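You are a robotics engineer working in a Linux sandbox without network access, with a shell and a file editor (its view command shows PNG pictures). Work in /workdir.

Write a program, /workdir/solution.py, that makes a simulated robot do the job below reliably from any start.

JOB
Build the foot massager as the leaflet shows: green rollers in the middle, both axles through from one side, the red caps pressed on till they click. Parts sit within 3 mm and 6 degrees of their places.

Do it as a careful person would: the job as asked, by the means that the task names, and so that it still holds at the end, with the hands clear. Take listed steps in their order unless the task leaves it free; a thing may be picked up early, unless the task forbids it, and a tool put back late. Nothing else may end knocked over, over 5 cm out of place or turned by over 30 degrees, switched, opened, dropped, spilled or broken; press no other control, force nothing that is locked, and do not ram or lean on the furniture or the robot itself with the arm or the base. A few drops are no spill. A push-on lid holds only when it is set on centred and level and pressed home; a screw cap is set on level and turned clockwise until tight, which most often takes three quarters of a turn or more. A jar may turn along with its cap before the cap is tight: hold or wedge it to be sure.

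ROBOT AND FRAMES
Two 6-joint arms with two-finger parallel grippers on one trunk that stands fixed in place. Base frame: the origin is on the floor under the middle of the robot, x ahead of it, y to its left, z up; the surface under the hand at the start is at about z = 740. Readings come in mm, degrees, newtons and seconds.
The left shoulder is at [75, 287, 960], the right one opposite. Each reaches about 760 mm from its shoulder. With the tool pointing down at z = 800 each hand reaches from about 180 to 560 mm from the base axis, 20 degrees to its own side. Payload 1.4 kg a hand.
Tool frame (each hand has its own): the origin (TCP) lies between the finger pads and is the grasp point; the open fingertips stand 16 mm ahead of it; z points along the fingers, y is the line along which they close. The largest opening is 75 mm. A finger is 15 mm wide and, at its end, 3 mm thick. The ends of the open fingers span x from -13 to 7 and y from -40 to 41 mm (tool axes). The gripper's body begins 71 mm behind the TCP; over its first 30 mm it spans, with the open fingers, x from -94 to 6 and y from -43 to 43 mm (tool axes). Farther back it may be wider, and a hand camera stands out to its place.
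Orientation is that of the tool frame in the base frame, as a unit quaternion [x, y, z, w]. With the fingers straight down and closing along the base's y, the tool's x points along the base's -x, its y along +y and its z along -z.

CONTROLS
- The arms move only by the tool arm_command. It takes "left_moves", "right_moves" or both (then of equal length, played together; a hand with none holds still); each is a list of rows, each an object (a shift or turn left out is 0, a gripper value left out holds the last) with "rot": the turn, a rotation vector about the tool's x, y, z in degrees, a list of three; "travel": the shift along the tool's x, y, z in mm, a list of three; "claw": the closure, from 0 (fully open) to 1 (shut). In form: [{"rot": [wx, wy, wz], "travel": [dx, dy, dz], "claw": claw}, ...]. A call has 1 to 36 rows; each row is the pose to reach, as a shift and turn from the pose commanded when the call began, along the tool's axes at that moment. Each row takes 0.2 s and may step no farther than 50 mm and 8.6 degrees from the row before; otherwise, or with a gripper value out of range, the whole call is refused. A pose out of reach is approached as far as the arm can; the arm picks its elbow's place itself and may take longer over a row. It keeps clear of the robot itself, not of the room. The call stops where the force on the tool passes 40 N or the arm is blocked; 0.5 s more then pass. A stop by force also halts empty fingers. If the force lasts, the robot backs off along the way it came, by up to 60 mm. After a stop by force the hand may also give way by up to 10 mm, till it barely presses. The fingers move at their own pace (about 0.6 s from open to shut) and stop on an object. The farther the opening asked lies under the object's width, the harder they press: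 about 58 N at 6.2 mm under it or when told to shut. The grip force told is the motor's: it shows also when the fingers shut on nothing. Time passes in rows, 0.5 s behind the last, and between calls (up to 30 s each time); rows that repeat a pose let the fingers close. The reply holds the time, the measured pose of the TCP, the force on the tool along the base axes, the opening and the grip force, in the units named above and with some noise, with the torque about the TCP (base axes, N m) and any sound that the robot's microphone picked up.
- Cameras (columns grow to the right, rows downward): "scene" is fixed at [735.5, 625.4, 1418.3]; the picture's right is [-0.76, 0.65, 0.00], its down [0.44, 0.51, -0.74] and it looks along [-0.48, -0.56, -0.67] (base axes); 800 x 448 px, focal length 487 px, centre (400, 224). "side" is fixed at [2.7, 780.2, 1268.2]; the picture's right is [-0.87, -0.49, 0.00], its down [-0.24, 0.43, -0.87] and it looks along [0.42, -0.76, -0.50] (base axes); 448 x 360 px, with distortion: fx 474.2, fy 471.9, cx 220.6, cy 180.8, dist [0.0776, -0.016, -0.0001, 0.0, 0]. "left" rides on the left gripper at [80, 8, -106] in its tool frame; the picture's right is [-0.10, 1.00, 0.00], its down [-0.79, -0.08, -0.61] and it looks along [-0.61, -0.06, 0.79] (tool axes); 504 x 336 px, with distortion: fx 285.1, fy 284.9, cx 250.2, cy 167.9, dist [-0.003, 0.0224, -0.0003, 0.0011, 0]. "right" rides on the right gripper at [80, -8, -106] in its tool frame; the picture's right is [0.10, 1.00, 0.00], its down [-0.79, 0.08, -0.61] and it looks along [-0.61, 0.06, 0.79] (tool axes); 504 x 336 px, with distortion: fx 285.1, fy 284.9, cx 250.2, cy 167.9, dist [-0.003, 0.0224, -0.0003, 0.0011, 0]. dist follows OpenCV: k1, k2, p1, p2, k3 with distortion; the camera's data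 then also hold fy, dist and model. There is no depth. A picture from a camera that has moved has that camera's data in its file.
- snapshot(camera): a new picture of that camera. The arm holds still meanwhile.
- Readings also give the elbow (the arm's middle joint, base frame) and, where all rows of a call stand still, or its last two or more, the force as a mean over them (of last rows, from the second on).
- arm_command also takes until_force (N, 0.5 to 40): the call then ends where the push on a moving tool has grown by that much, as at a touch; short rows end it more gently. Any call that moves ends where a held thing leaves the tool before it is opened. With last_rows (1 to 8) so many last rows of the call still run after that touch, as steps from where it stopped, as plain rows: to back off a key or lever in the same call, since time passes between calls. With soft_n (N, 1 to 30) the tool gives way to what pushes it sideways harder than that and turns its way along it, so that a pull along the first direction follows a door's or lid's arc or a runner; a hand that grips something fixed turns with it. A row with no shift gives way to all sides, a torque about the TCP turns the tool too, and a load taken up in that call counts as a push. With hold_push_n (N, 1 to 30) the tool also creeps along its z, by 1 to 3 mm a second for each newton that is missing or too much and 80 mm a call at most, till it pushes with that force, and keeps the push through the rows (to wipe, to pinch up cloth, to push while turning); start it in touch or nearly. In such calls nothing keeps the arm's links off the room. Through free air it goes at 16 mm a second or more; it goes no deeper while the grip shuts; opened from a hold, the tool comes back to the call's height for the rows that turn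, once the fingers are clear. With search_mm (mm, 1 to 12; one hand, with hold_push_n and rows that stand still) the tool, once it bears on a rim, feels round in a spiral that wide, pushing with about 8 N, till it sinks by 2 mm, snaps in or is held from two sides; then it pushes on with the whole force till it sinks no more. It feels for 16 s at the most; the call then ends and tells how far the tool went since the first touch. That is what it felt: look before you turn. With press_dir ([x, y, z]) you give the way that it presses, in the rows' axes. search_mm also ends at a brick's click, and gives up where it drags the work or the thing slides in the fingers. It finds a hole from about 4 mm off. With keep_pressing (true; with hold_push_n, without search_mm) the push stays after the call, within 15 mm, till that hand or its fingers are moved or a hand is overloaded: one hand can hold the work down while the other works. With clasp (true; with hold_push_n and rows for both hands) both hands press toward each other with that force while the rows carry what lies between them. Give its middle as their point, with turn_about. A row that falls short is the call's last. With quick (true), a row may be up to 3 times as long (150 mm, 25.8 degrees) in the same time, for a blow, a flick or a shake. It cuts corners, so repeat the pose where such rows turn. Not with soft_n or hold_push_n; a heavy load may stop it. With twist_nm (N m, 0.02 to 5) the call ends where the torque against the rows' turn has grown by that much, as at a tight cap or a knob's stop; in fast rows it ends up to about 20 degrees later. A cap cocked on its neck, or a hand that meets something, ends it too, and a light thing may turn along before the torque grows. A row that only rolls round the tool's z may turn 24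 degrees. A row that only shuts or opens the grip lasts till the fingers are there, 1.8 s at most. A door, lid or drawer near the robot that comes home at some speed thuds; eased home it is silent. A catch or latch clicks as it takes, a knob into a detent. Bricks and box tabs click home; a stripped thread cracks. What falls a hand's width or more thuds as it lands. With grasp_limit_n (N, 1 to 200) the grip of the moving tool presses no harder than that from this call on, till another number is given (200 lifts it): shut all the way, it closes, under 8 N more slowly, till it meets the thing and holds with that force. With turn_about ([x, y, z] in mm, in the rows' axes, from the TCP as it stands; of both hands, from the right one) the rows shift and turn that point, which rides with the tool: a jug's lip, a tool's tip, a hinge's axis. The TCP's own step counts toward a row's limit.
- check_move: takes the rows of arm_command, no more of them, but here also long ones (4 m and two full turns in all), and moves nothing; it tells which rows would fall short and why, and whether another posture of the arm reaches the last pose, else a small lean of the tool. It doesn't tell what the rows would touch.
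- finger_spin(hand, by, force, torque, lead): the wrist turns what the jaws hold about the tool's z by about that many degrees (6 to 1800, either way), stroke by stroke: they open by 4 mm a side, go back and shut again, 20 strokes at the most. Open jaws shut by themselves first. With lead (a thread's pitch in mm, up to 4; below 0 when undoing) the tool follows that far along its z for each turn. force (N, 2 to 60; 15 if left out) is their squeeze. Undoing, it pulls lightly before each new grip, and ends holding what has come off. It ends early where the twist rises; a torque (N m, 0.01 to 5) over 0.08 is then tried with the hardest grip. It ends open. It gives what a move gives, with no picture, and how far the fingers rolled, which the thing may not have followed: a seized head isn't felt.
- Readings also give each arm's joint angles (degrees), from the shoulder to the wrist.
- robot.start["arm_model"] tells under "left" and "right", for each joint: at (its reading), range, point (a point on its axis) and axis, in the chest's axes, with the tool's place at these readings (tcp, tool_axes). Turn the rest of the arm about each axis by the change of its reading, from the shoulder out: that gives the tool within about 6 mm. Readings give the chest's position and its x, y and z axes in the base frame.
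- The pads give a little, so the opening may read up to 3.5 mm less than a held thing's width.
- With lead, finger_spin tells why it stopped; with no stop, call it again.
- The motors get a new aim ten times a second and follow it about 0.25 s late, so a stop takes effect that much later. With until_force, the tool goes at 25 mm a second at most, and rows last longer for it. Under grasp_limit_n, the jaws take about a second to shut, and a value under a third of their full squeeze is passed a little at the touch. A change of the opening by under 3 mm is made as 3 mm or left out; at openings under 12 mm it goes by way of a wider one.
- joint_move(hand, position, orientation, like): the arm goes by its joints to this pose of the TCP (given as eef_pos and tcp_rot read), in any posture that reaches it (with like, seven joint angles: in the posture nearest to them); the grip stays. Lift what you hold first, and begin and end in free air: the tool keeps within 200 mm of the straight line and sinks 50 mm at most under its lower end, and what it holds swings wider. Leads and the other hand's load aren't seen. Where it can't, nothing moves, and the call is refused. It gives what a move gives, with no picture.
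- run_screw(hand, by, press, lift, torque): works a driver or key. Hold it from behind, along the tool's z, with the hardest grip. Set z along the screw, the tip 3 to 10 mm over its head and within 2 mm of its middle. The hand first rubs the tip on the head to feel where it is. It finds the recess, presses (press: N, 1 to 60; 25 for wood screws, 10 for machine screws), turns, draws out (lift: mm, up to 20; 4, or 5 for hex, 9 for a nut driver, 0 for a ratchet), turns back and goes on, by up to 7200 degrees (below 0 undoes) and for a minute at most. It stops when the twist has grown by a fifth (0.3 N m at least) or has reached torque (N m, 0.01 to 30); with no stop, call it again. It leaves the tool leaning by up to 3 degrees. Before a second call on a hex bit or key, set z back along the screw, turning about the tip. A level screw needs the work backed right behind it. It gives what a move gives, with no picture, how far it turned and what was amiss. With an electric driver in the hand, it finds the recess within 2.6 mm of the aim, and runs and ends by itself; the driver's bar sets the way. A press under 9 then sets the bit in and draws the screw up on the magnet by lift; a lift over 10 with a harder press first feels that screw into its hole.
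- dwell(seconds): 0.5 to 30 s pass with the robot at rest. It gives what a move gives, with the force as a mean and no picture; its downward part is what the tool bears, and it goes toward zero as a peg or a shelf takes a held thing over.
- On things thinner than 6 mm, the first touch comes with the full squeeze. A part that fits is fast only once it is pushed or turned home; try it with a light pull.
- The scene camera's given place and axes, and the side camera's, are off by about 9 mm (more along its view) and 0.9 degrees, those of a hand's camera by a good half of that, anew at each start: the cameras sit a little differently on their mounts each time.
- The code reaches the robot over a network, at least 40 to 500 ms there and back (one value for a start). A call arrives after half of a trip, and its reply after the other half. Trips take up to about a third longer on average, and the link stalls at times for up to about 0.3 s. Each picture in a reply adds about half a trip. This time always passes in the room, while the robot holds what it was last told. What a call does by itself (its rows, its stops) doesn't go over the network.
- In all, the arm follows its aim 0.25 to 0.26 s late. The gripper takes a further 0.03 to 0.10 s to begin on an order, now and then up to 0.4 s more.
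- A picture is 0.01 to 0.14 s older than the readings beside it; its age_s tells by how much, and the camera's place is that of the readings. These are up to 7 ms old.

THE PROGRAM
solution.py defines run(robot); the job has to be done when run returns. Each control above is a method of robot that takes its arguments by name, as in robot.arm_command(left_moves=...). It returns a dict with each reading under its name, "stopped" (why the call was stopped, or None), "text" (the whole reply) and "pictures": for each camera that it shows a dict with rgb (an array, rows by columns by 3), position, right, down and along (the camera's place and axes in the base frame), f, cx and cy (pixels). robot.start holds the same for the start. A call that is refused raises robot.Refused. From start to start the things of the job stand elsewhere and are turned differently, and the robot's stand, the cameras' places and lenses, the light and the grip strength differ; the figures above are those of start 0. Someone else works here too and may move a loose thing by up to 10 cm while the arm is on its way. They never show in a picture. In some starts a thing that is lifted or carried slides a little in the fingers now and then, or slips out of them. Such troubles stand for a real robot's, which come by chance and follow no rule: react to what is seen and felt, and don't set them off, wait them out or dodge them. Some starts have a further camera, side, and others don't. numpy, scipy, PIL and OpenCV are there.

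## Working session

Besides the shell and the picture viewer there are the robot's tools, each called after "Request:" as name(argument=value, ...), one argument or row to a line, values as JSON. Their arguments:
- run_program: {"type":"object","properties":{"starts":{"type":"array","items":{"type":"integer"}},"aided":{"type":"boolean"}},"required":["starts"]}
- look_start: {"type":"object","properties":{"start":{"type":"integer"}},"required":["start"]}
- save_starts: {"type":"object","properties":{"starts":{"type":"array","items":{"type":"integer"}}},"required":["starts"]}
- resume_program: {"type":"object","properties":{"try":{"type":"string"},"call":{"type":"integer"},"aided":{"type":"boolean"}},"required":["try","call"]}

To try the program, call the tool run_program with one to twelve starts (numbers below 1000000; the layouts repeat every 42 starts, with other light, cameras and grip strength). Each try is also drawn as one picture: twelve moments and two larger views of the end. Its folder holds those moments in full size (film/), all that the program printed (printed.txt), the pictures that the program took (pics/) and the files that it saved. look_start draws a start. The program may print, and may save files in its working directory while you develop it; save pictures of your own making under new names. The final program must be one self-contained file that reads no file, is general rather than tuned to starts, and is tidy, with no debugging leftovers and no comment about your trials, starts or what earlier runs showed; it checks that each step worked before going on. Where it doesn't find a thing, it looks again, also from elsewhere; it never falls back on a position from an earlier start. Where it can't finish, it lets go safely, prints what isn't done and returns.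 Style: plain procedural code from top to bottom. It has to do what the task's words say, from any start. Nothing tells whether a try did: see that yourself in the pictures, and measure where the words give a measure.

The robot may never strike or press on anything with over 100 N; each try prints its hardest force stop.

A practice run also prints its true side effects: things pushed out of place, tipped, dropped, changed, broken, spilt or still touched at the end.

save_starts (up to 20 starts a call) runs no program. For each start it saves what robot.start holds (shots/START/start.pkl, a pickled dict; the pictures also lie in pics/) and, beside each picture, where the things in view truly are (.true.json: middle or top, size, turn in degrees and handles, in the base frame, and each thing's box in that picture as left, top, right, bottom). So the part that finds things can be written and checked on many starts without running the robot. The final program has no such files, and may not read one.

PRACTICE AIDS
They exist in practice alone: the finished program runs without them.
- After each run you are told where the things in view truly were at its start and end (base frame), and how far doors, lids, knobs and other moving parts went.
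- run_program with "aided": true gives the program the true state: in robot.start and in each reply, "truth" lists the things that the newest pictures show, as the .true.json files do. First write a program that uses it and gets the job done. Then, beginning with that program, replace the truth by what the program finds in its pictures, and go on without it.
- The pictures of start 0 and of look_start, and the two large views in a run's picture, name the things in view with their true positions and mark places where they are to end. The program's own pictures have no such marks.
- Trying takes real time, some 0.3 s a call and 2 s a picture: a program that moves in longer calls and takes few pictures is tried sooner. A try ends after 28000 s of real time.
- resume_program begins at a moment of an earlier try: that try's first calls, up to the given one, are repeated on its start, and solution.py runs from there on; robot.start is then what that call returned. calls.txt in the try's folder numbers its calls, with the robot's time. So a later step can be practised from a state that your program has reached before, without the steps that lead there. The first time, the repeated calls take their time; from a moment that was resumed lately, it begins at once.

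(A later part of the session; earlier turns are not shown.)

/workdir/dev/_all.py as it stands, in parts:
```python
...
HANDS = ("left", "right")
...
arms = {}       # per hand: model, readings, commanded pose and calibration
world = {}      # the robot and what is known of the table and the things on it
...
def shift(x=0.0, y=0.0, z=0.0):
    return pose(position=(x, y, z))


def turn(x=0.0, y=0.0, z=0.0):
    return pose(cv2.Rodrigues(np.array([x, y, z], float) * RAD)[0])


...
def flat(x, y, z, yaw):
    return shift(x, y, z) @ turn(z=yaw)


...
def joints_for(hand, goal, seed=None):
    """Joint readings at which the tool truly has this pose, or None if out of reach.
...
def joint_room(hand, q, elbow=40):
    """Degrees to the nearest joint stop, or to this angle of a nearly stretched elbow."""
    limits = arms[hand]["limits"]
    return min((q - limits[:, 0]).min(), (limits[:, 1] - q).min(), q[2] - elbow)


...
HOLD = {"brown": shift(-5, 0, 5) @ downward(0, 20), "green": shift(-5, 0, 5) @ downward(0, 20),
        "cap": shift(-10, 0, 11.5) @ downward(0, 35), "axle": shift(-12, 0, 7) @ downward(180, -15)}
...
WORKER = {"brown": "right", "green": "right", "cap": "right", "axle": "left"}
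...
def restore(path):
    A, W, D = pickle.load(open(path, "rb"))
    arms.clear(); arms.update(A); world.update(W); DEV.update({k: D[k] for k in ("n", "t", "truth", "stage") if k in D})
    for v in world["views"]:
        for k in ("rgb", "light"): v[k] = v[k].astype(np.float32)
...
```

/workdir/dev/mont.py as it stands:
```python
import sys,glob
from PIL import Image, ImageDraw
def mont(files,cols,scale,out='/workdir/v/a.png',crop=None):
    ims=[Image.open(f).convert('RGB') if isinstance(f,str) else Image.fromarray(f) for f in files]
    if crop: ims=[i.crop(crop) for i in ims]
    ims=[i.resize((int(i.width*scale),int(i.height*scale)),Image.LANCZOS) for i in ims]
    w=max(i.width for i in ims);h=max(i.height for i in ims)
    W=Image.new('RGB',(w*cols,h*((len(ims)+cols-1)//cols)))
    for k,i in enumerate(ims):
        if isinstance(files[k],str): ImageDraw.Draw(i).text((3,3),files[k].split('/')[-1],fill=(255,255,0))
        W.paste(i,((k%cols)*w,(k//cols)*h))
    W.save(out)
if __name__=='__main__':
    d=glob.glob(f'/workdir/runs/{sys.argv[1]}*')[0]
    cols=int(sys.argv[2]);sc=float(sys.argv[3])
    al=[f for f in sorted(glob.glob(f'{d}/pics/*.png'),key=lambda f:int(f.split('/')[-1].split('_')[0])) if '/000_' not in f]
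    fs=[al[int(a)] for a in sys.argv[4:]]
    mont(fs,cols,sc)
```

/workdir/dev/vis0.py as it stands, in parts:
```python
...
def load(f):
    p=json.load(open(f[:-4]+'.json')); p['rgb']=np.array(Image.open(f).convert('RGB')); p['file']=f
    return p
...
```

View /tmp/m.png

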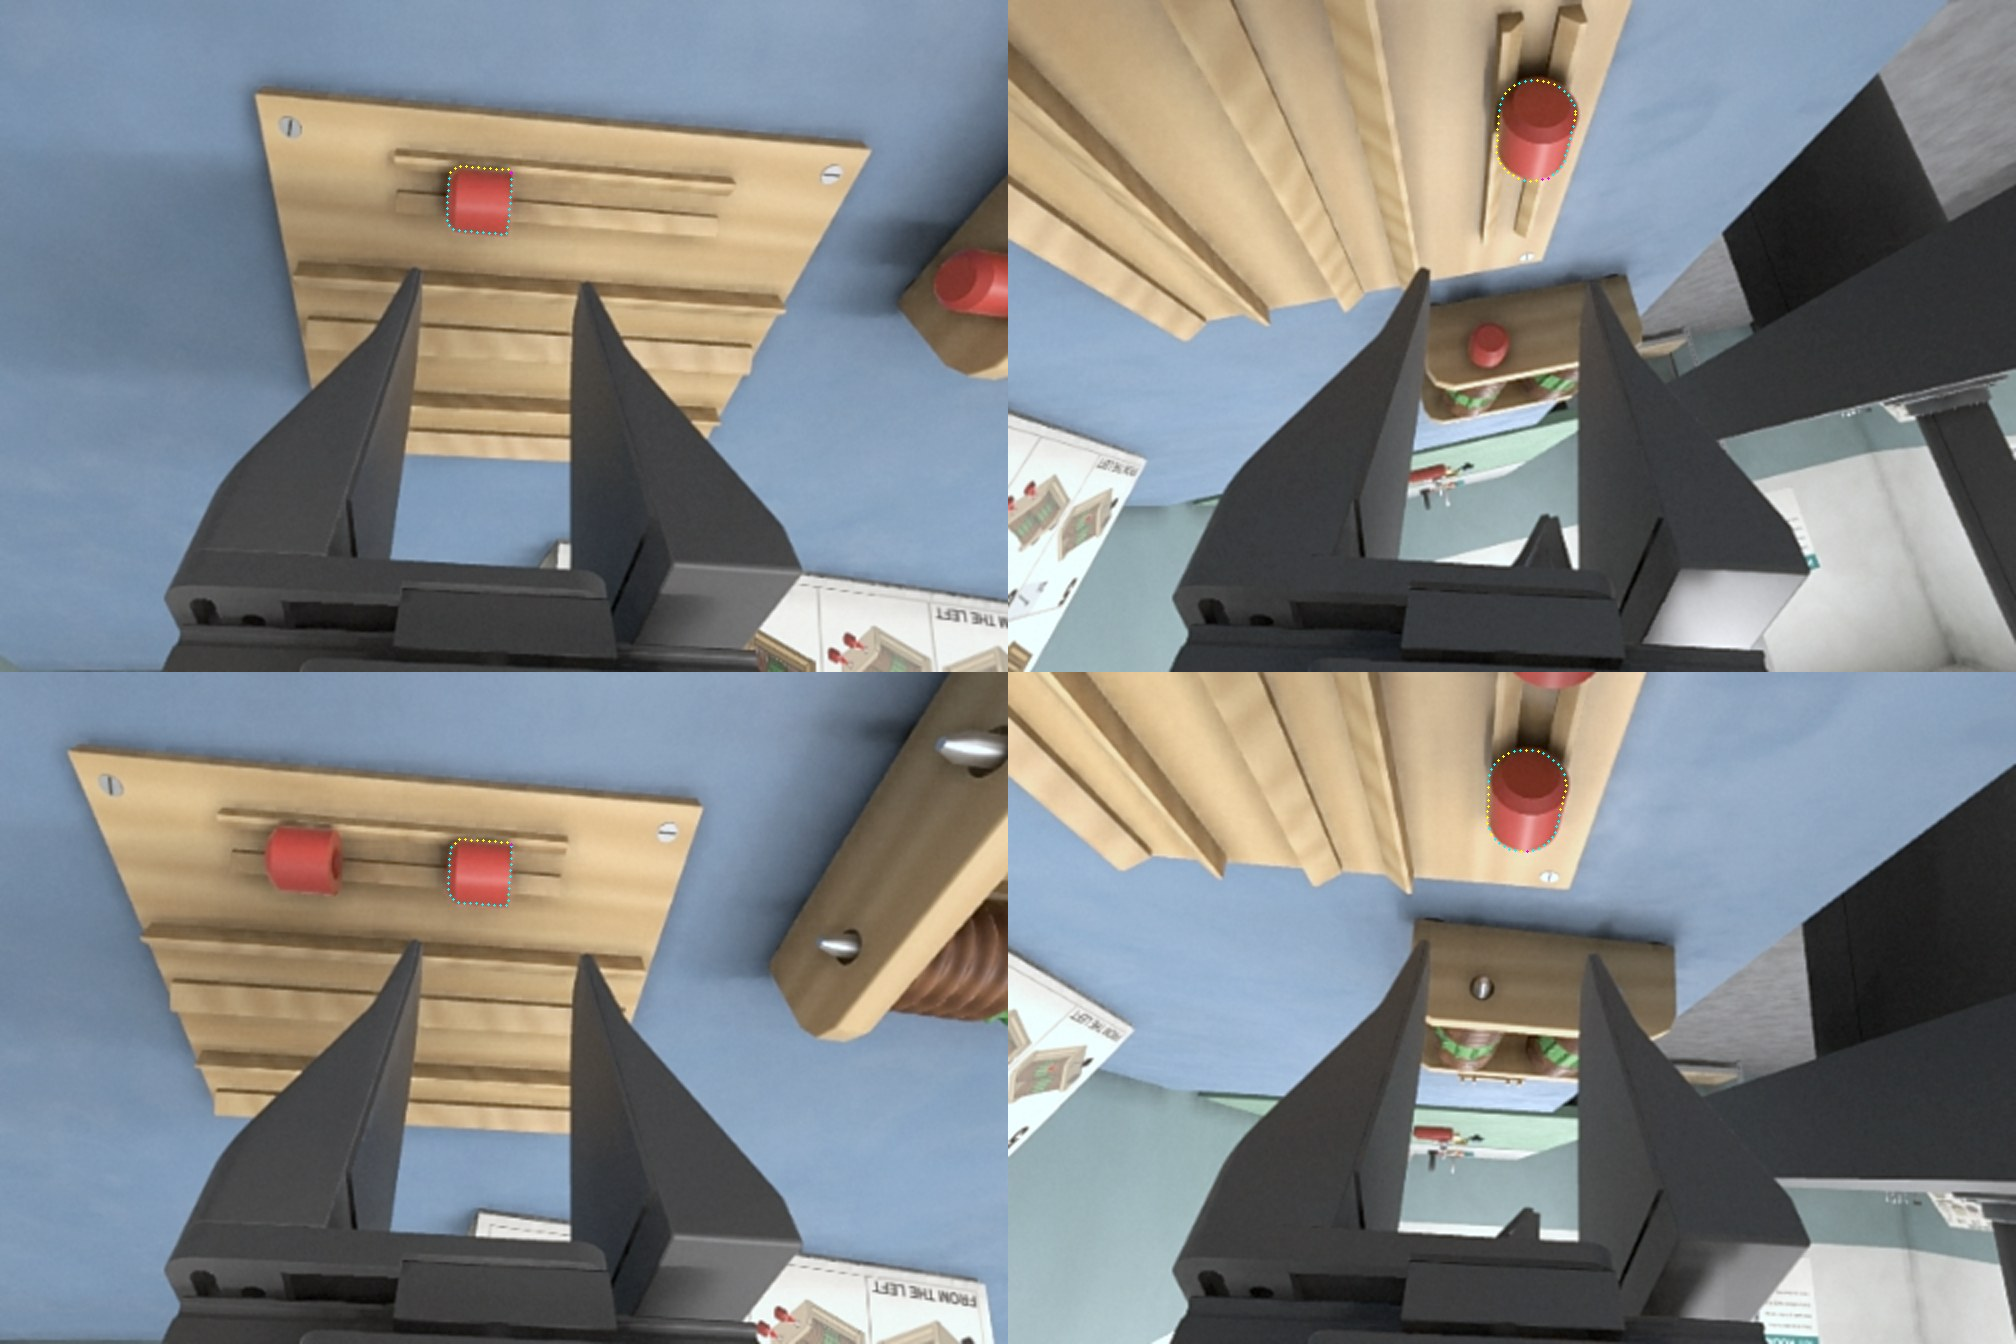

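```bash
cd /workdir && cat > /tmp/t4.py <<'E'
import sys,re; sys.path.insert(0,'/workdir/dev')
from lib import *
world.clear(); restore('/workdir/runs/040_start19/state_placed.pkl'); world.pop('leaflet')
print(arms['right']['limits'].T)
for h in HANDS:
    arms[h]['zero'][:]=0; arms[h]['base']=np.eye(4)
L={}
for f in glob.glob('/workdir/shots/*/pics/*scene.true.json')+glob.glob('/workdir/shots/*/*scene.true.json'):
    T=json.load(open(f)); T=T if isinstance(T,list) else T.get('things',T)
    for t in T:
        k='cap' if 'cap' in t['name'] else 'brown' if 'roller' in t['name'] else 'axle' if 'steel' in t['name'] else None
        if k: L.setdefault(k,set()).add(tuple(np.round(t['centre'])))
for k in L:
    print(k,len(L[k]))
    for c in sorted(L[k]):
        place=flat(*c,90) if k!='axle' else flat(*c,-90)@shift(-74)
        h=WORKER[k]; out=[]
        for lean in (0,8,-8,16,-16,24,-24):
            rs=[]
            for z in (0,68 if k=='brown' else 79):
                q=joints_for(h,shift(z=z)@place@turn(x=lean)@HOLD[k]); rs.append(-1 if q is None else joint_room(h,q))
            out.append(f'{lean}:{rs[0]:.0f}/{rs[1]:.0f}')
            if lean==0: r0=min(rs); q0=joints_for(h,place@HOLD[k])
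        if r0<11: print('  ',np.array(c),' '.join(out),q0)
E
python3 /tmp/t4.py
```

```text
[[-148.  -88.    2.  -88.    2. -118.]
 [ 173.  118.  175.   88.  178.  118.]]
brown 108
   [501. -20. 772.] 0:16/6 8:-1/-1 -8:31/25 16:-1/-1 -16:44/38 24:-1/-1 -24:54/50 [ 30.47  62.31  55.57  51.68  72.85 -57.95]
   [526. -70. 772.] 0:14/5 8:-1/-1 -8:31/25 16:-1/-1 -16:44/39 24:-1/-1 -24:54/51 [ 24.2   62.84  54.43  54.25  71.82 -64.44]
   [ 551. -190.  772.] 0:18/9 8:-1/-1 -8:35/29 16:-1/-1 -16:39/39 24:-1/-1 -24:39/39 [ 10.33  61.    57.87  57.4   70.33 -79.02]
   [ 551. -120.  772.] 0:9/-1 8:-1/-1 -8:28/21 16:-1/-1 -16:43/37 24:-1/-1 -24:47/47 [ 17.99  65.57  48.98  59.04  71.01 -70.93]
   [ 576. -360.  772.] 0:-1/-1 8:-1/-1 -8:18/11 16:-1/-1 -16:18/18 24:-1/-1 -24:18/18 None
   [ 576. -310.  772.] 0:-1/-1 8:-1/-1 -8:24/16 16:-1/-1 -16:24/24 24:-1/-1 -24:24/24 None
   [ 576. -290.  772.] 0:-1/-1 8:-1/-1 -8:25/17 16:-1/-1 -16:27/27 24:-1/-1 -24:27/27 None
   [ 576. -260.  772.] 0:3/-1 8:-1/-1 -8:26/18 16:-1/-1 -16:30/30 24:-1/-1 -24:30/30 [  2.16  68.49  43.11  67.62  70.01 -87.7 ]
   [ 576. -240.  772.] 0:3/-1 8:-1/-1 -8:25/18 16:-1/-1 -16:33/33 24:-1/-1 -24:33/33 [  4.38  68.54  43.02  66.86  70.06 -85.34]
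   [ 576. -220.  772.] 0:-1/-1 8:-1/-1 -8:25/18 16:-1/-1 -16:35/35 24:-1/-1 -24:35/35 None
   [ 576. -190.  772.] 0:-1/-1 8:-1/-1 -8:23/16 16:-1/-1 -16:39/34 24:-1/-1 -24:39/39 None
   [ 576. -170.  772.] 0:-1/-1 8:-1/-1 -8:22/14 16:-1/-1 -16:38/32 24:-1/-1 -24:41/41 None
   [ 576. -160.  772.] 0:-1/-1 8:-1/-1 -8:21/13 16:-1/-1 -16:37/31 24:-1/-1 -24:42/42 None
   [ 576. -120.  772.] 0:-1/-1 8:-1/-1 -8:15/6 16:-1/-1 -16:33/27 24:-1/-1 -24:46/41 None
   [576. -90. 772.] 0:-1/-1 8:-1/-1 -8:9/-1 16:-1/-1 -16:28/22 24:-1/-1 -24:42/37 None
   [576. -20. 772.] 0:-1/-1 8:-1/-1 -8:-1/-1 16:-1/-1 -16:12/3 24:-1/-1 -24:28/23 None
   [ 626. -260.  772.] 0:-1/-1 8:-1/-1 -8:-1/-1 16:-1/-1 -16:17/9 24:-1/-1 -24:30/29 None
   [ 626. -190.  772.] 0:-1/-1 8:-1/-1 -8:-1/-1 16:-1/-1 -16:15/6 24:-1/-1 -24:32/27 None
   [ 626. -120.  772.] 0:-1/-1 8:-1/-1 -8:-1/-1 16:-1/-1 -16:5/-1 24:-1/-1 -24:25/19 None
axle 44
   [458. 421. 760.] 0:13/5 8:27/20 -8:-1/-1 16:38/31 -16:-1/-1 24:47/42 -24:-1/-1 [-36.31  67.47  52.84  68.7   77.97  52.74]
cap 46
   [ 291. -321.  761.] 0:-1/-1 8:6/6 -8:-1/-1 16:8/8 -16:-1/-1 24:11/11 -24:-1/-1 None
   [ 332. -312.  759.] 0:8/8 8:10/10 -8:6/6 16:12/12 -16:3/3 24:14/9 -24:-1/-1 [ -16.64   26.03  127.55   37.77   56.66 -110.04]
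   [ 341. -321.  761.] 0:7/7 8:9/9 -8:4/4 16:11/11 -16:-1/-1 24:13/6 -24:-1/-1 [ -17.81   27.59  124.24   40.27   56.9  -111.42]
   [ 391. -321.  761.] 0:10/10 8:11/11 -8:8/8 16:13/9 -16:6/6 24:12/-1 -24:5/5 [ -15.26   34.75  111.44   44.26   56.4  -108.42]
   [ 438. -363.  759.] 0:5/5 8:7/7 -8:3/3 16:9/-1 -16:-1/-1 24:-1/-1 -24:-1/-1 [ -19.29   45.47   92.3    55.27   57.22 -113.13]
```

```bash
cd /workdir && ./lg 040_start17 | grep -v "   look\|File" | cut -c1-220 | grep "work place\|frame at\|MISHAP\|held up\|laid\|axle in\|TRUTH\|held seen 0\|STRAY\|grasped" | sed -n 1,140p
```

```text
[48 100s] TRUTH frame [483.0, 278.0, 767.0] -22.0 
[48 100s] work place [350. 120.] -110.00 12.84 7.18 8
[48 100s] frame at [481.3 280.6 -21.5] cost inf 12.84
[62 137s] frame at [ 351.5  122.6 -110.3] cost 11.49 12.84
[83 185s] TRUTH frame [353.0, 123.0, 767.0] -111.0 
[94 210s] grasped [-0.1 -0.6 -1.   0.   0.2  0.2]
[99 218s] held seen 0 1 56 0.85 1 [-0.1  0.1 -0.3 -0.  -0.2  0. ]
[111 232s] creep held up 6 7 [1.7 1.7 2.5]
[125 249s] creep held up 1 7 [-0.7 -1.3 -2.6]
[142 268s] creep held up 6 7 [0.3 0.2 3.4]
[143 270s] MISHAP the roller meets something on its way down 
[147 276s] held seen 0 1 55 0.85 1 [-0.1  0.2  0.5  0.   0.1 -0. ]
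[159 290s] creep held up 6 7 [0.2 0.2 4.1]
[177 311s] creep held up 6 7 [0.6 0.7 3.6]
[194 332s] creep held up 6 7 [0.6 0.4 3.8]
[195 334s] MISHAP the roller meets something on its way down 
[199 339s] held seen 0 1 54 0.84 1 [-0.1  0.2 -2.   0.   0.   0. ]
[208 350s] creep held up 1 7 [-0.4 -1.1 -3.1]
[222 366s] creep held up 4 7 [-1.8 -2.  -4.8]
[243 390s] creep held up 2 3 [-1.3 -5.   5.7]
[245 392s] laid -24 -8.00 [-40.2  33.4  39.6]
[247 396s] TRUTH frame [353.0, 123.0, 767.0] -111.0 ribb[-40.4  32.7  33. ]
[262 425s] grasped [ 0.  -1.3 -0.8 -0.3  0.   0.1]
[266 432s] held seen 0 1 45 0.80 1 [-0.1  0.1 -1.8 -0.  -0.1  0. ]
[279 447s] laid 0 8.00 [43.6 33.8 34.5]
[281 451s] TRUTH frame [353.0, 123.0, 767.0] -111.0 ribb[-40.4  32.7  33. ] ribb[41.9 33.2 33. ]
[297 480s] grasped [ 0.2 -1.  -0.7 -0.3 -0.1 -0.1]
[301 487s] held seen 0 1 78 0.86 1 [ 0.2  0.1  0.8 -0.   1.  -0.1]
[314 502s] laid 0 0 [ 1.6 32.8 33.6]
[316 506s] TRUTH frame [353.0, 123.0, 767.0] -111.0 ribb[-41.3  32.3  33. ] ribb[41.9 33.2 33. ] stud[ 1.4 32.7 33. ]
[331 538s] grasped [-0.5  0.6 -0.1 -0.1  0.1 -0.1]
[337 550s] held seen 0 1 90 0.94 1 [ 1.5  1.7  0.3  0.  -0.9 -0.4]
[350 568s] held seen 0 2 126 0.96 2 [-0.3 -0.3  1.1 -0.  -0.1 -0.4]
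[361 583s] creep held up 2 3 [ 3.8  6.6 -0.3]
[362 583s] axle in -157 (0, 0) False 1.24 [-9.1 -0.6 -0.6  0.8  1.4  0.7] frame [353.0, 122.0, 767.0] -111.0 
[374 597s] creep held up 2 3 [ 4.1  6.3 -1. ]
[375 597s] axle in -157 (0, -2) False 1.31 [-9.2 -1.2 -3.3  0.8  1.3  0.9] frame [353.0, 121.0, 767.0] -112.0 
[387 611s] creep held up 3 4 [ 4.   3.9 -1.1]
[388 611s] axle in -157 (0, 2) False 3.53 [-9.4 -2.6  0.6  0.7  1.4  1.4] frame [352.0, 118.0, 767.0] -113.0 
[401 626s] creep held up 3 4 [ 4.7  5.5 -1.5]
[402 626s] axle in -157 (2, 0) False 2.28 [-9.9 -0.  -1.8  0.9  1.2  1.3] frame [351.0, 115.0, 767.0] -114.0 
[413 638s] axle in -157 (-2, 0) True -0.03 [-0.8 -0.3  0.5  0.4  0.4 -0.3] frame [351.0, 115.0, 767.0] -114.0 
[417 641s] axle in -140 (0, 0) True 0.03 [ 0.2 -0.8 -1.2 -0.2  0.1 -0.2] frame [351.0, 115.0, 767.0] -114.0 
[423 647s] axle in -100 (0, 0) True -0.24 [-1.5 -1.4 -0.4  0.1  0.4 -0. ] frame [351.0, 115.0, 767.0] -114.0 stee[-105.1   32.    35. ]88
[433 658s] axle in -58 (0, 0) False 2.48 [-8.9 -2.8 -0.6  0.2  1.1  0.5] frame [351.0, 113.0, 767.0] -114.0 stee[-70.6  33.2  36. ]88
[446 672s] axle in -58 (0, -2) False 0.15 [-3.9 -1.6  0.7 -0.2  1.9 -0.1] frame [351.0, 113.0, 767.0] -114.0 stee[-65.2  33.4  36. ]89
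[458 686s] creep held up 3 4 [ 2.2  8.5 -1. ]
[459 686s] axle in -58 (0, 2) False -0.09 [-8.7 -2.  -2.6  0.1  0.4  0. ] frame [351.0, 113.0, 767.0] -114.0 stee[-70.6  33.2  36. ]86
[473 701s] axle in -58 (2, 0) False 0.07 [-8.8 -4.2 -0.8  0.1  1.2  1.1] frame [351.0, 113.0, 767.0] -114.0 stee[-70.6  33.2  36. ]88
[485 715s] creep held up 3 4 [ 1.7  8.8 -1. ]
[486 715s] axle in -58 (-2, 0) False -0.07 [-8.7 -0.7 -1.3 -0.   1.2 -1.4] frame [351.0, 113.0, 767.0] -114.0 stee[-70.6  33.2  36. ]88
[499 729s] axle in -58 (0, -4) False -0.08 [-1.4 -1.3  2.  -0.5  2.6 -0.1] frame [351.0, 113.0, 767.0] -114.0 stee[-62.1  33.7  35. ]
[513 744s] axle in -58 (3, -2) False -0.04 [-7.  -4.   1.3  0.   2.1  1.5] frame [351.0, 113.0, 767.0] -114.0 stee[-68.4  33.1  35. ]89
[526 758s] axle in -58 (-3, -2) False 0.00 [-3.8  0.3  1.2 -0.3  2.  -1.8] frame [351.0, 113.0, 767.0] -114.0 stee[-65.2  33.4  36. ]
[526 758s] MISHAP the axle has caught on its way 
[547 794s] held seen 0 1 25 1.00 1 [-0.2 -0.2 -0.3 -0.  -1.1  0.5]
[559 811s] held seen 0 2 112 0.97 2 [ 0.5 -0.3 -1.6 -0.  -0.5  0.1]
[571 825s] axle in -157 (0, 0) False -0.01 [-7.7  0.1 -0.7  0.5  1.2  0.2] frame [351.0, 113.0, 767.0] -114.0 
[584 839s] axle in -157 (0, -2) False -0.14 [-7.7 -0.4 -2.5  0.6  1.1  0.1] frame [351.0, 113.0, 767.0] -114.0 
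[596 852s] axle in -157 (0, 2) False 0.04 [-7.8  0.4  0.5  0.6  1.   0.2] frame [351.0, 113.0, 767.0] -114.0 
[610 867s] axle in -157 (2, 0) False -0.11 [-7.6  1.8 -1.6  0.6  1.2 -0.1] frame [351.0, 113.0, 767.0] -114.0 
[624 882s] axle in -157 (-2, 0) False -0.01 [-7.4 -1.9 -1.1  0.2  1.2  0. ] frame [351.0, 113.0, 767.0] -114.0 
[637 896s] axle in -157 (0, -4) False 0.10 [-7.7 -1.4 -5.   0.7  0.9  0.1] frame [351.0, 113.0, 767.0] -114.0 
[650 910s] axle in -157 (3, -2) False -0.05 [-7.4  3.6 -3.3  0.8  1.1  0.4] frame [351.0, 113.0, 767.0] -114.0 
[663 924s] axle in -157 (-3, -2) False 0.06 [-7.6 -3.2 -2.4  0.4  1.   0. ] frame [351.0, 113.0, 767.0] -114.0 
[663 924s] MISHAP the axle has caught on its way 
[676 956s] held seen 0 1 80 0.95 1 [-0.3  0.9  0.9 -0.   1.  -0.4]
[685 970s] held seen 0 2 118 0.95 2 [ 0.1 -0.5 -0.4 -0.  -0.  -0.1]
[693 980s] creep held up 2 3 [5.2 6.7 0.8]
[694 980s] axle in -157 (0, 0) False 0.01 [-8.4  2.2  0.5  1.2  1.3  0.3] frame [351.0, 113.0, 767.0] -114.0 
[709 996s] axle in -157 (0, -2) False 0.07 [-8.5 -0.5 -2.3  0.2  1.   0.4] frame [351.0, 113.0, 767.0] -114.0 
[719 1007s] axle in -157 (0, 2) True 0.11 [ 0.3 -0.4  1.  -0.2 -0.2 -0.1] frame [351.0, 113.0, 767.0] -114.0 
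[723 1010s] axle in -140 (0, 0) True -0.14 [ 0.4 -0.7  0.5 -0.2 -0.1 -0. ] frame [351.0, 113.0, 767.0] -114.0 
[729 1016s] axle in -100 (0, 0) True 0.11 [-1.3 -0.7  1.  -0.   0.3 -0.1] frame [351.0, 113.0, 767.0] -114.0 stee[-104.6   33.3   35. ]
[736 1024s] axle in -58 (0, 0) True 0.08 [-2.9 -0.9  0.9  0.1  0.2 -0. ] frame [351.0, 113.0, 767.0] -114.0 stee[-63.9  32.9  36. ]
[743 1031s] axle in -18 (0, 0) True 0.21 [-1.2 -1.2  1.6 -0.1  0.1 -0. ] frame [351.0, 113.0, 767.0] -114.0 stee[-22.3  32.8  35. ]
[747 1035s] axle in 2 (0, 0) True 0.16 [-0.7 -1.   1.4 -0.1  0.2 -0.1] frame [351.0, 113.0, 767.0] -114.0 stee[-1.6 33.2 35. ]
[749 1039s] TRUTH frame [351.0, 113.0, 767.0] -114.0 ribb[-35.3  32.5  34. ] ribb[42.6 32.1 34. ] stud[ 4.1 32.5 34. ] stee[-1.2 32.3 35. ]
[768 1071s] grasped [-0.1 -0.8 -1.  -0.4 -0.1 -0. ]
[773 1080s] held seen 0 1 57 0.88 1 [-0.1  0.1 -0.2 -0.  -0.3  0. ]
[788 1098s] laid 0 -8.00 [-41.6 -32.9  34.5]
[790 1101s] TRUTH frame [351.0, 113.0, 767.0] -114.0 ribb[-35.3  32.5  34. ] ribb[42.6 32.1 34. ] stud[ 4.1 32.5 34. ] ribb[-40.9 -33.5  33. ] stee[-1.2 32.3 35. ]
[804 1127s] grasped [ 0.7 -1.  -0.2 -0.1 -0.1 -0. ]
[808 1135s] held seen 0 1 64 0.90 1 [-0.2 -0.  -1.2  0.  -0.4  0. ]
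[824 1154s] laid 0 8.00 [ 43.  -32.5  34.5]
[826 1157s] TRUTH frame [351.0, 113.0, 767.0] -114.0 ribb[-35.3  32.5  34. ] ribb[42.6 32.1 34. ] ribb[ 42.4 -33.7  33. ] stud[ 4.1 32.5 34. ] ribb[-40.9 -33.5  33. ] stee[-1.2 32.3 35. ]
[841 1185s] grasped [ 0.1 -0.2 -2.4 -0.3 -0.1  0.3]
[846 1194s] held seen 0 1 80 0.90 1 [ 0.1  0.1 -0.6 -0.   0.9 -0.1]
[859 1209s] laid 0 0 [ -1.6 -33.   33.3]
[861 1213s] TRUTH frame [351.0, 113.0, 767.0] -114.0 ribb[-35.3  32.5  34. ] stud[ -0.2 -34.   33. ] ribb[42.6 32.1 34. ] ribb[ 42.4 -33.7  33. ] stud[ 4.1 32.5 34. ] ribb[-40.9 -33.5  33. ]
[876 1247s] grasped [ 1.4 -0.7 -1.3 -0.1 -0.2  0.1]
[882 1260s] held seen 0 1 65 0.94 1 [ 1.1  1.6  0.9  0.  -0.3 -0.3]
[890 1270s] held seen 0 2 156 0.96 2 [ 1.   0.6 -0.9 -0.   0.   0.1]
[902 1284s] axle in -157 (0, 0) True 0.02 [ 2.1  0.7  0.1  0.  -0.3 -0.2] frame [351.0, 113.0, 767.0] -114.0 stee[-1.2 32.3 35. ]
[905 1287s] axle in -140 (0, 0) True -0.07 [-0.7 -0.1 -0.3  0.   0.   0.1] frame [351.0, 113.0, 767.0] -114.0 stee[-1.2 32.3 35. ]
[912 1294s] axle in -100 (0, 0) True 0.02 [-0.2 -0.1  0.5  0.2  0.3 -0.2] frame [351.0, 113.0, 767.0] -114.0 stee[-104.9  -32.5   35. ] stee[-1.2 32.3 35. ]
[919 1302s] axle in -58 (0, 0) True -0.10 [-1.2 -0.2  0.5  0.2  0.3 -0.1] frame [350.0, 113.0, 767.0] -114.0 stee[-64.6 -32.   35. ] stee[-1.6 33.2 35. ]
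[926 1309s] axle in -18 (0, 0) True 0.09 [-1.5 -0.4  0.6 -0.2  0.3  0. ] frame [350.0, 113.0, 767.0] -114.0 stee[-24.8 -32.9  36. ] stee[-1.6 33.2 35. ]
[930 1312s] axle in 2 (0, 0) True -0.03 [-0.6 -0.8  0.8 -0.2  0.3  0.1] frame [350.0, 113.0, 767.0] -114.0 stee[ -4.1 -32.5  35. ] stee[-1.6 33.2 35. ]
[932 1316s] TRUTH frame [350.0, 113.0, 767.0] -114.0 ribb[-35.7  33.4  34. ] stud[  3.5 -32.4  34. ] ribb[42.2 33.  34. ] ribb[ 42.  -32.8  34. ] stud[ 3.7 33.4 34. ] ribb[-35.9 -32.4  34. ]
[932 1316s] TRUTH frame [350.0, 113.0, 767.0] -114.0 ribb[-35.7  33.4  34. ] stud[  3.5 -32.4  34. ] ribb[42.2 33.  34. ] ribb[ 42.  -32.8  34. ] stud[ 3.7 33.4 34. ] ribb[-35.9 -32.4  34. ]
[944 1340s] grasped [ 0.6 -1.7 -0.2 -0.4  0.   0.2]
[952 1356s] held seen 0 1 20 1.00 1 [ 0.2  1.4  0.4  0.  -0.3  0. ]
[952 1356s] TRUTH frame [350.0, 113.0, 767.0] -114.0 stee[ -4.1 -32.5  35. ] stee[-1.6 33.2 35. ] axle[116.4  31.   66. ] thought [116.6  30.9  66. ]
[984 1401s] TRUTH frame [351.0, 113.0, 767.0] -114.0 ribb[-35.3  32.5  34. ] stud[  3.9 -33.3  34. ] ribb[42.6 32.1 34. ] ribb[ 42.4 -33.7  34. ] stud[ 4.1 32.5 34. ] ribb[-35.5 -33.3  34. ]
[997 1430s] grasped [ 0.2 -1.3 -0.5 -0.1 -0.   0.3]
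[1005 1446s] held seen 0 2 36 0.97 2 [-0.1  1.   0.6  0.  -1.   0.1]
[1005 1446s] TRUTH frame [351.0, 113.0, 767.0] -114.0 stee[ -3.7 -33.4  35. ] stee[-1.2 32.3 35. ] axle[87.4 32.3 35. ] axle[117.  -36.6  69. ] thought [116.2 -34.6  68.9]
[1043 1497s] TRUTH frame [350.0, 113.0, 767.0] -114.0 ribb[-35.7  33.4  34. ] stud[  2.6 -32.8  34. ] ribb[42.2 33.  34. ] ribb[ 42.  -32.8  34. ] stud[ 3.7 33.4 34. ] ribb[-36.8 -32.8  34. 
[1120 1608s] TRUTH frame [350.0, 113.0, 767.0] -114.0 ribb[-42.4  33.7  34. ] stud[  0.3 -32.7  34. ] ribb[42.2 33.  34. ] ribb[ 41.  -33.2  34. ] stud[ 0.6 33.1 34. ] ribb[-40.4 -32.2  34. 
[1130 1632s] TRUTH frame [350.0, 113.0, 767.0] -114.0 ribb[-42.4  33.7  34. ] stud[  0.3 -32.7  34. ] ribb[42.2 33.  34. ] ribb[ 41.  -33.2  34. ] stud[ 0.6 33.1 34. ] ribb[-40.4 -32.2  34. 
```

```bash
cd /workdir && ./lg 040_start10 | grep -v "   look\|File" | cut -c1-220 | grep "work place\|frame at\|MISHAP\|held up\|laid\|axle in\|TRUTH\|held seen 0\|STRAY\|grasped\|shut" | sed -n 1,90p;  ./lg 040_start13 | grep -B9 MISHAP | cut -c1-160
```

```text
[49 98s] TRUTH frame [487.0, -1.0, 767.0] -104.0 
[49 98s] work place [460. -70.] -110.00 18.36 3.52 8
[49 98s] frame at [ 484.6   -3.4 -104.2] cost 18.25 18.36
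[71 158s] TRUTH frame [487.0, -1.0, 767.0] -104.0 
[92 193s] shut right 42.80
[92 193s] grasped [-0.   0.5 -0.5  0.4  0.1  0. ]
[97 201s] held seen 0 1 78 0.86 1 [-0.1  0.   0.8  0.  -0.1  0.1]
[114 221s] creep held up 1 2 [-2.9 -2.9  4.5]
[116 223s] laid -16 -8.00 [-42.2  30.4  37.8]
[118 227s] TRUTH frame [487.0, 0.0, 767.0] -104.0 ribb[-41.2  33.   33. ]
[132 253s] shut right 42.80
[132 253s] grasped [-0.1 -0.1  0.4  0.   0.   0. ]
[137 262s] held seen 0 1 77 0.93 1 [-0.1 -0.  -0.6  0.  -0.1  0.1]
[148 275s] laid 0 8.00 [42.6 33.2 34.7]
[150 278s] TRUTH frame [487.0, 0.0, 767.0] -104.0 ribb[-41.2  33.   33. ] ribb[40.3 32.7 33. ]
[166 307s] shut right 43.00
[166 307s] grasped [ 0.5 -0.2  0.1 -0.  -0.1 -0.3]
[171 315s] held seen 0 1 86 0.83 1 [ 0.1  0.1  1.4 -0.   1.   0.2]
[185 332s] laid -8 0 [-1.4 32.6 35.5]
[187 335s] TRUTH frame [487.0, 0.0, 767.0] -104.0 ribb[-41.2  33.   33. ] ribb[43.2 33.4 33. ] stud[ 0. 33. 34.]
[203 367s] shut left 20.90
[203 367s] grasped [ 0.  -0.3 -0.9  0.1  0.   0.2]
[208 378s] held seen 0 1 55 0.81 1 [ 2.   1.6  3.  -0.  -0.4  0.3]
[217 392s] held seen 0 2 116 0.91 2 [ 1.6  0.6 -1.7 -0.  -0.5 -0.4]
[233 411s] axle in -157 (0, 0) False 1.07 [-9.  -3.2 -0.8 -0.2  0.8  0.8] frame [487.0, -2.0, 767.0] -104.0 
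[249 429s] axle in -157 (0, -2) False 1.12 [-9.1 -3.6 -2.5 -0.1  0.9  0.6] frame [487.0, -3.0, 767.0] -105.0 
[259 440s] axle in -157 (0, 2) True -0.33 [-1.5  0.1  1.7 -0.1 -0.   0. ] frame [487.0, -3.0, 767.0] -105.0 
[263 443s] axle in -140 (0, 0) True 0.01 [-0.1 -0.7  0.6  0.1 -0.1  0.2] frame [487.0, -3.0, 767.0] -105.0 
[270 451s] axle in -100 (0, 0) True 0.10 [-3.2  0.8  0.1  0.1  0.1  0. ] frame [487.0, -3.0, 767.0] -105.0 stee[-108.    32.1   34. ]88
[280 461s] axle in -58 (0, 0) False -0.09 [-7.1  0.   0.1 -0.1  0.3  0.3] frame [487.0, -3.0, 767.0] -105.0 stee[-71.6  31.5  36. ]88
[291 473s] axle in -58 (0, -2) True 0.13 [-6.   0.2  1.5  0.1  1.4  0.1] frame [487.0, -3.0, 767.0] -105.0 stee[-69.7  32.1  36. ]89
[301 484s] axle in -18 (0, 0) False 0.75 [-7.7  0.6  1.   0.   0.3  0.7] frame [487.0, -4.0, 767.0] -105.0 stee[-32.6  32.7  37. ]87
[313 497s] axle in -18 (0, -2) False -0.02 [-6.6  0.9  1.5 -0.1  0.9  0.2] frame [487.0, -4.0, 767.0] -105.0 stee[-31.6  32.9  37. ]88
[326 511s] axle in -18 (0, 2) False 0.14 [-7.5  0.5  1.1  0.2 -0.4  0.5] frame [487.0, -4.0, 767.0] -105.0 stee[-31.6  32.9  37. ]87
[339 525s] axle in -18 (2, 0) False 0.06 [-7.6  0.6  0.4  0.1  0.5  1.2] frame [487.0, -4.0, 767.0] -105.0 stee[-31.6  32.9  38. ]87
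[349 536s] axle in -18 (-2, 0) False 0.33 [-7.3  1.6  0.5  0.4  0.3 -0.6] frame [487.0, -4.0, 767.0] -105.0 stee[-31.3  32.   37. ]87
[362 550s] axle in -18 (0, -4) False 0.08 [-3.9  1.5  2.   0.2  1.7 -0.1] frame [487.0, -4.0, 767.0] -105.0 stee[-27.5  33.   36. ]89
[375 565s] axle in -18 (3, -2) False -0.03 [-6.2  0.7  1.8 -0.3  1.3  1.2] frame [487.0, -4.0, 767.0] -105.0 stee[-29.7  33.5  36. ]89
[388 579s] axle in -18 (-3, -2) False 0.19 [-5.7  1.6  2.   0.1  0.6 -0.9] frame [487.0, -5.0, 767.0] -105.0 stee[-30.4  32.2  36. ]89
[388 579s] MISHAP the axle has caught on its way 
[413 622s] held seen 0 1 31 1.00 1 [ 0.3  0.1 -0.3 -0.  -0.2  0.4]
[420 634s] held seen 0 2 115 0.98 2 [ 1.   0.6 -2.6 -0.   0.2 -0. ]
[429 645s] axle in -157 (0, 0) True -0.11 [-0.   0.4  0.9  0.1 -0.1  0. ] frame [487.0, -4.0, 767.0] -105.0 
[433 648s] axle in -140 (0, 0) True 0.08 [-0.3  0.1  0.1 -0.1 -0.2  0.2] frame [487.0, -4.0, 767.0] -105.0 
[440 656s] axle in -100 (0, 0) True -0.20 [-1.7  0.9  0.2 -0.1  0.1  0.1] frame [487.0, -4.0, 767.0] -105.0 stee[-107.    32.4   35. ]89
[447 663s] axle in -58 (0, 0) True 0.03 [-2.8  1.2  0.9 -0.   0.4 -0.1] frame [487.0, -4.0, 767.0] -105.0 stee[-66.8  32.8  36. ]
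[456 673s] axle in -18 (0, 0) True 0.07 [-1.5  1.6  0.5  0.4  0.2  0.1] frame [487.0, -5.0, 767.0] -105.0 stee[-26.5  33.3  36. ]
[462 679s] axle in 2 (0, 0) True -0.02 [-2.5  1.6  0.3 -0.   0.2  0.1] frame [487.0, -5.0, 767.0] -105.0 stee[-7.8 33.1 36. ]
[464 682s] TRUTH frame [487.0, -5.0, 767.0] -105.0 ribb[-35.7  32.9  34. ] ribb[41.9 33.  34. ] stud[ 2.6 32.8 34. ] stee[-7.8 33.1 35. ]
[482 719s] shut right 42.60
[482 719s] grasped [ 0.  -0.3 -0.2  0.1  0.  -0.2]
[485 724s] MISHAP the brown part has slipped out 
[510 775s] creep held up 1 3 [-2.4 -0.7  6.9]
[511 777s] shut right 39.50
[511 777s] grasped [ 0.5 -6.5 14.1 -1.2  0.2  0.5]
[514 780s] creep held up 0 1 [4.8 0.5 5.9]
[523 801s] MISHAP the brown part hasn't come up with the fingers 
[546 842s] shut right 42.40
[546 842s] grasped [ 0.1 -0.2  0.7  0.2 -0.   0.1]
[551 851s] held seen 0 1 54 0.78 1 [-0.2  0.  -2.1 -0.  -0.3  0. ]
[557 858s] creep held up 3 7 [-1.6 -1.4 -2.1]
[573 877s] laid 0 -8.00 [-42.1 -33.6  34.5]
[575 881s] TRUTH frame [487.0, -4.0, 767.0] -105.0 ribb[-34.8  33.1  34. ] ribb[42.9 33.2 34. ] stud[ 3.6 33.  34. ] ribb[-40.9 -32.7  34. ] stee[-6.9 33.4 35. ]
[591 911s] shut right 43.00
[591 911s] grasped [ 0.4  0.5  0.8  0.1 -0.1  0. ]
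[595 919s] held seen 0 1 59 0.83 1 [-0.1 -0.   2.5  0.  -0.3  0.1]
[608 935s] laid 0 8.00 [ 42.7 -33.   34.4]
[610 938s] TRUTH frame [487.0, -4.0, 767.0] -105.0 ribb[-34.8  33.1  34. ] ribb[42.9 33.2 34. ] ribb[ 41.1 -33.5  33. ] stud[ 3.6 33.  34. ] ribb[-40.9 -32.7  34. ] stee[-6.9 33.4 35. ]
[629 973s] shut right 42.80
[629 973s] grasped [ 0.2  0.1  0.5  0.2 -0.1  0.2]
[634 982s] held seen 0 1 85 0.84 1 [0.1 0.  1.  0.  0.8 0.2]
[650 1000s] laid 0 0 [ -0.4 -33.5  33.2]
[652 1004s] TRUTH frame [487.0, -4.0, 767.0] -105.0 ribb[-34.8  33.1  34. ] stud[  0.6 -33.   34. ] ribb[42.9 33.2 34. ] ribb[ 42.  -33.3  33. ] stud[ 3.6 33.  34. ] ribb[-40.9 -32.7  34. ] 
[668 1038s] shut left 20.90
[668 1038s] grasped [ 0.9 -0.2  0.2 -0.  -0.2  0.1]
[673 1049s] held seen 0 1 81 0.89 1 [ 2.8  1.5  2.8 -0.   0.2  0.1]
[685 1066s] held seen 0 2 199 0.93 2 [ 0.8  1.2 -1.7  0.  -0.2  0.1]
[692 1074s] axle in -157 (0, 0) True -0.04 [ 0.3  0.3  0.7 -0.  -0.1 -0.1] frame [487.0, -4.0, 767.0] -105.0 stee[-6.9 33.4 35. ]
[696 1078s] axle in -140 (0, 0) True -0.03 [ 0.8  0.2  0.1 -0.1 -0.2  0.2] frame [487.0, -4.0, 767.0] -105.0 stee[-6.9 33.4 35. ]
[702 1084s] axle in -100 (0, 0) True -0.11 [-1.1 -0.1  0.3 -0.1  0.1  0.2] frame [487.0, -4.0, 767.0] -105.0 stee[-105.   -33.3   35. ]89 stee[-6.9 33.4 35. ]
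[709 1092s] axle in -58 (0, 0) True -0.07 [-3.7  0.9  1.  -0.2  0.6 -0. ] frame [487.0, -5.0, 767.0] -105.0 stee[-67.6 -33.6  35. ]89 stee[-7.8 33.1 35. ]
[716 1099s] axle in -18 (0, 0) True 0.00 [-1.5  0.9  1.8 -0.1  0.1 -0. ] frame [487.0, -5.0, 767.0] -105.0 stee[-25.1 -33.7  35. ] stee[-7.8 33.1 35. ]
[721 1104s] axle in 2 (0, 0) True -0.03 [-1.7  1.   1.4 -0.1  0.1  0.1] frame [487.0, -5.0, 767.0] -105.0 stee[ -5.5 -33.6  35. ] stee[-7.8 33.1 35. ]
[723 1107s] TRUTH frame [487.0, -5.0, 767.0] -105.0 ribb[-35.7  32.9  34. ] stud[  2.7 -33.4  34. ] ribb[41.9 33.  34. ] ribb[ 42.  -33.3  34. ] stud[ 2.6 32.8 34. ] ribb[-35.6 -33.3  34. ] 
[723 1107s] work place [380. -30.] -90.00 3.95 3.95 8
[723 1107s] frame at [ 484.1   -7.3 -105.3] cost 87.30 3.95
[739 1134s] shut left 13.90
[749 1153s] frame at [385.  -30.5 -88.7] cost 3.63 2.18
[770 1202s] TRUTH frame [389.0, -26.0, 767.0] -88.0 ribb[-35.9  33.3  34. ] stud[  2.9 -32.1  34. ] ribb[42.2 33.5 34. ] ribb[ 41.9 -32.5  34. ] stud[ 3.2 33.9 34. ] ribb[-36.1 -31.8  34. ] 
[783 1228s] shut right 20.90
[112 209s]    settle right [5.3 1.1]
[115 212s]    settle right [4.9 1.4]
[116 218s] shut right 43.50
[116 218s] grasped [-0.2  2.1 -1.5  0.3 -0.1  0.1]
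[120 221s]    settle right [9.9 9.9 9.9]
[120 221s] creep held up 1 2 [ 1.2 -0.2 -9.8]
[122 224s]    look right 0 0 15 1
[125 233s]    look right 0 24 0 1
[127 237s]    look right 0 0 -15 1
[129 242s] MISHAP the brown part hasn't come up with the fingers 
```

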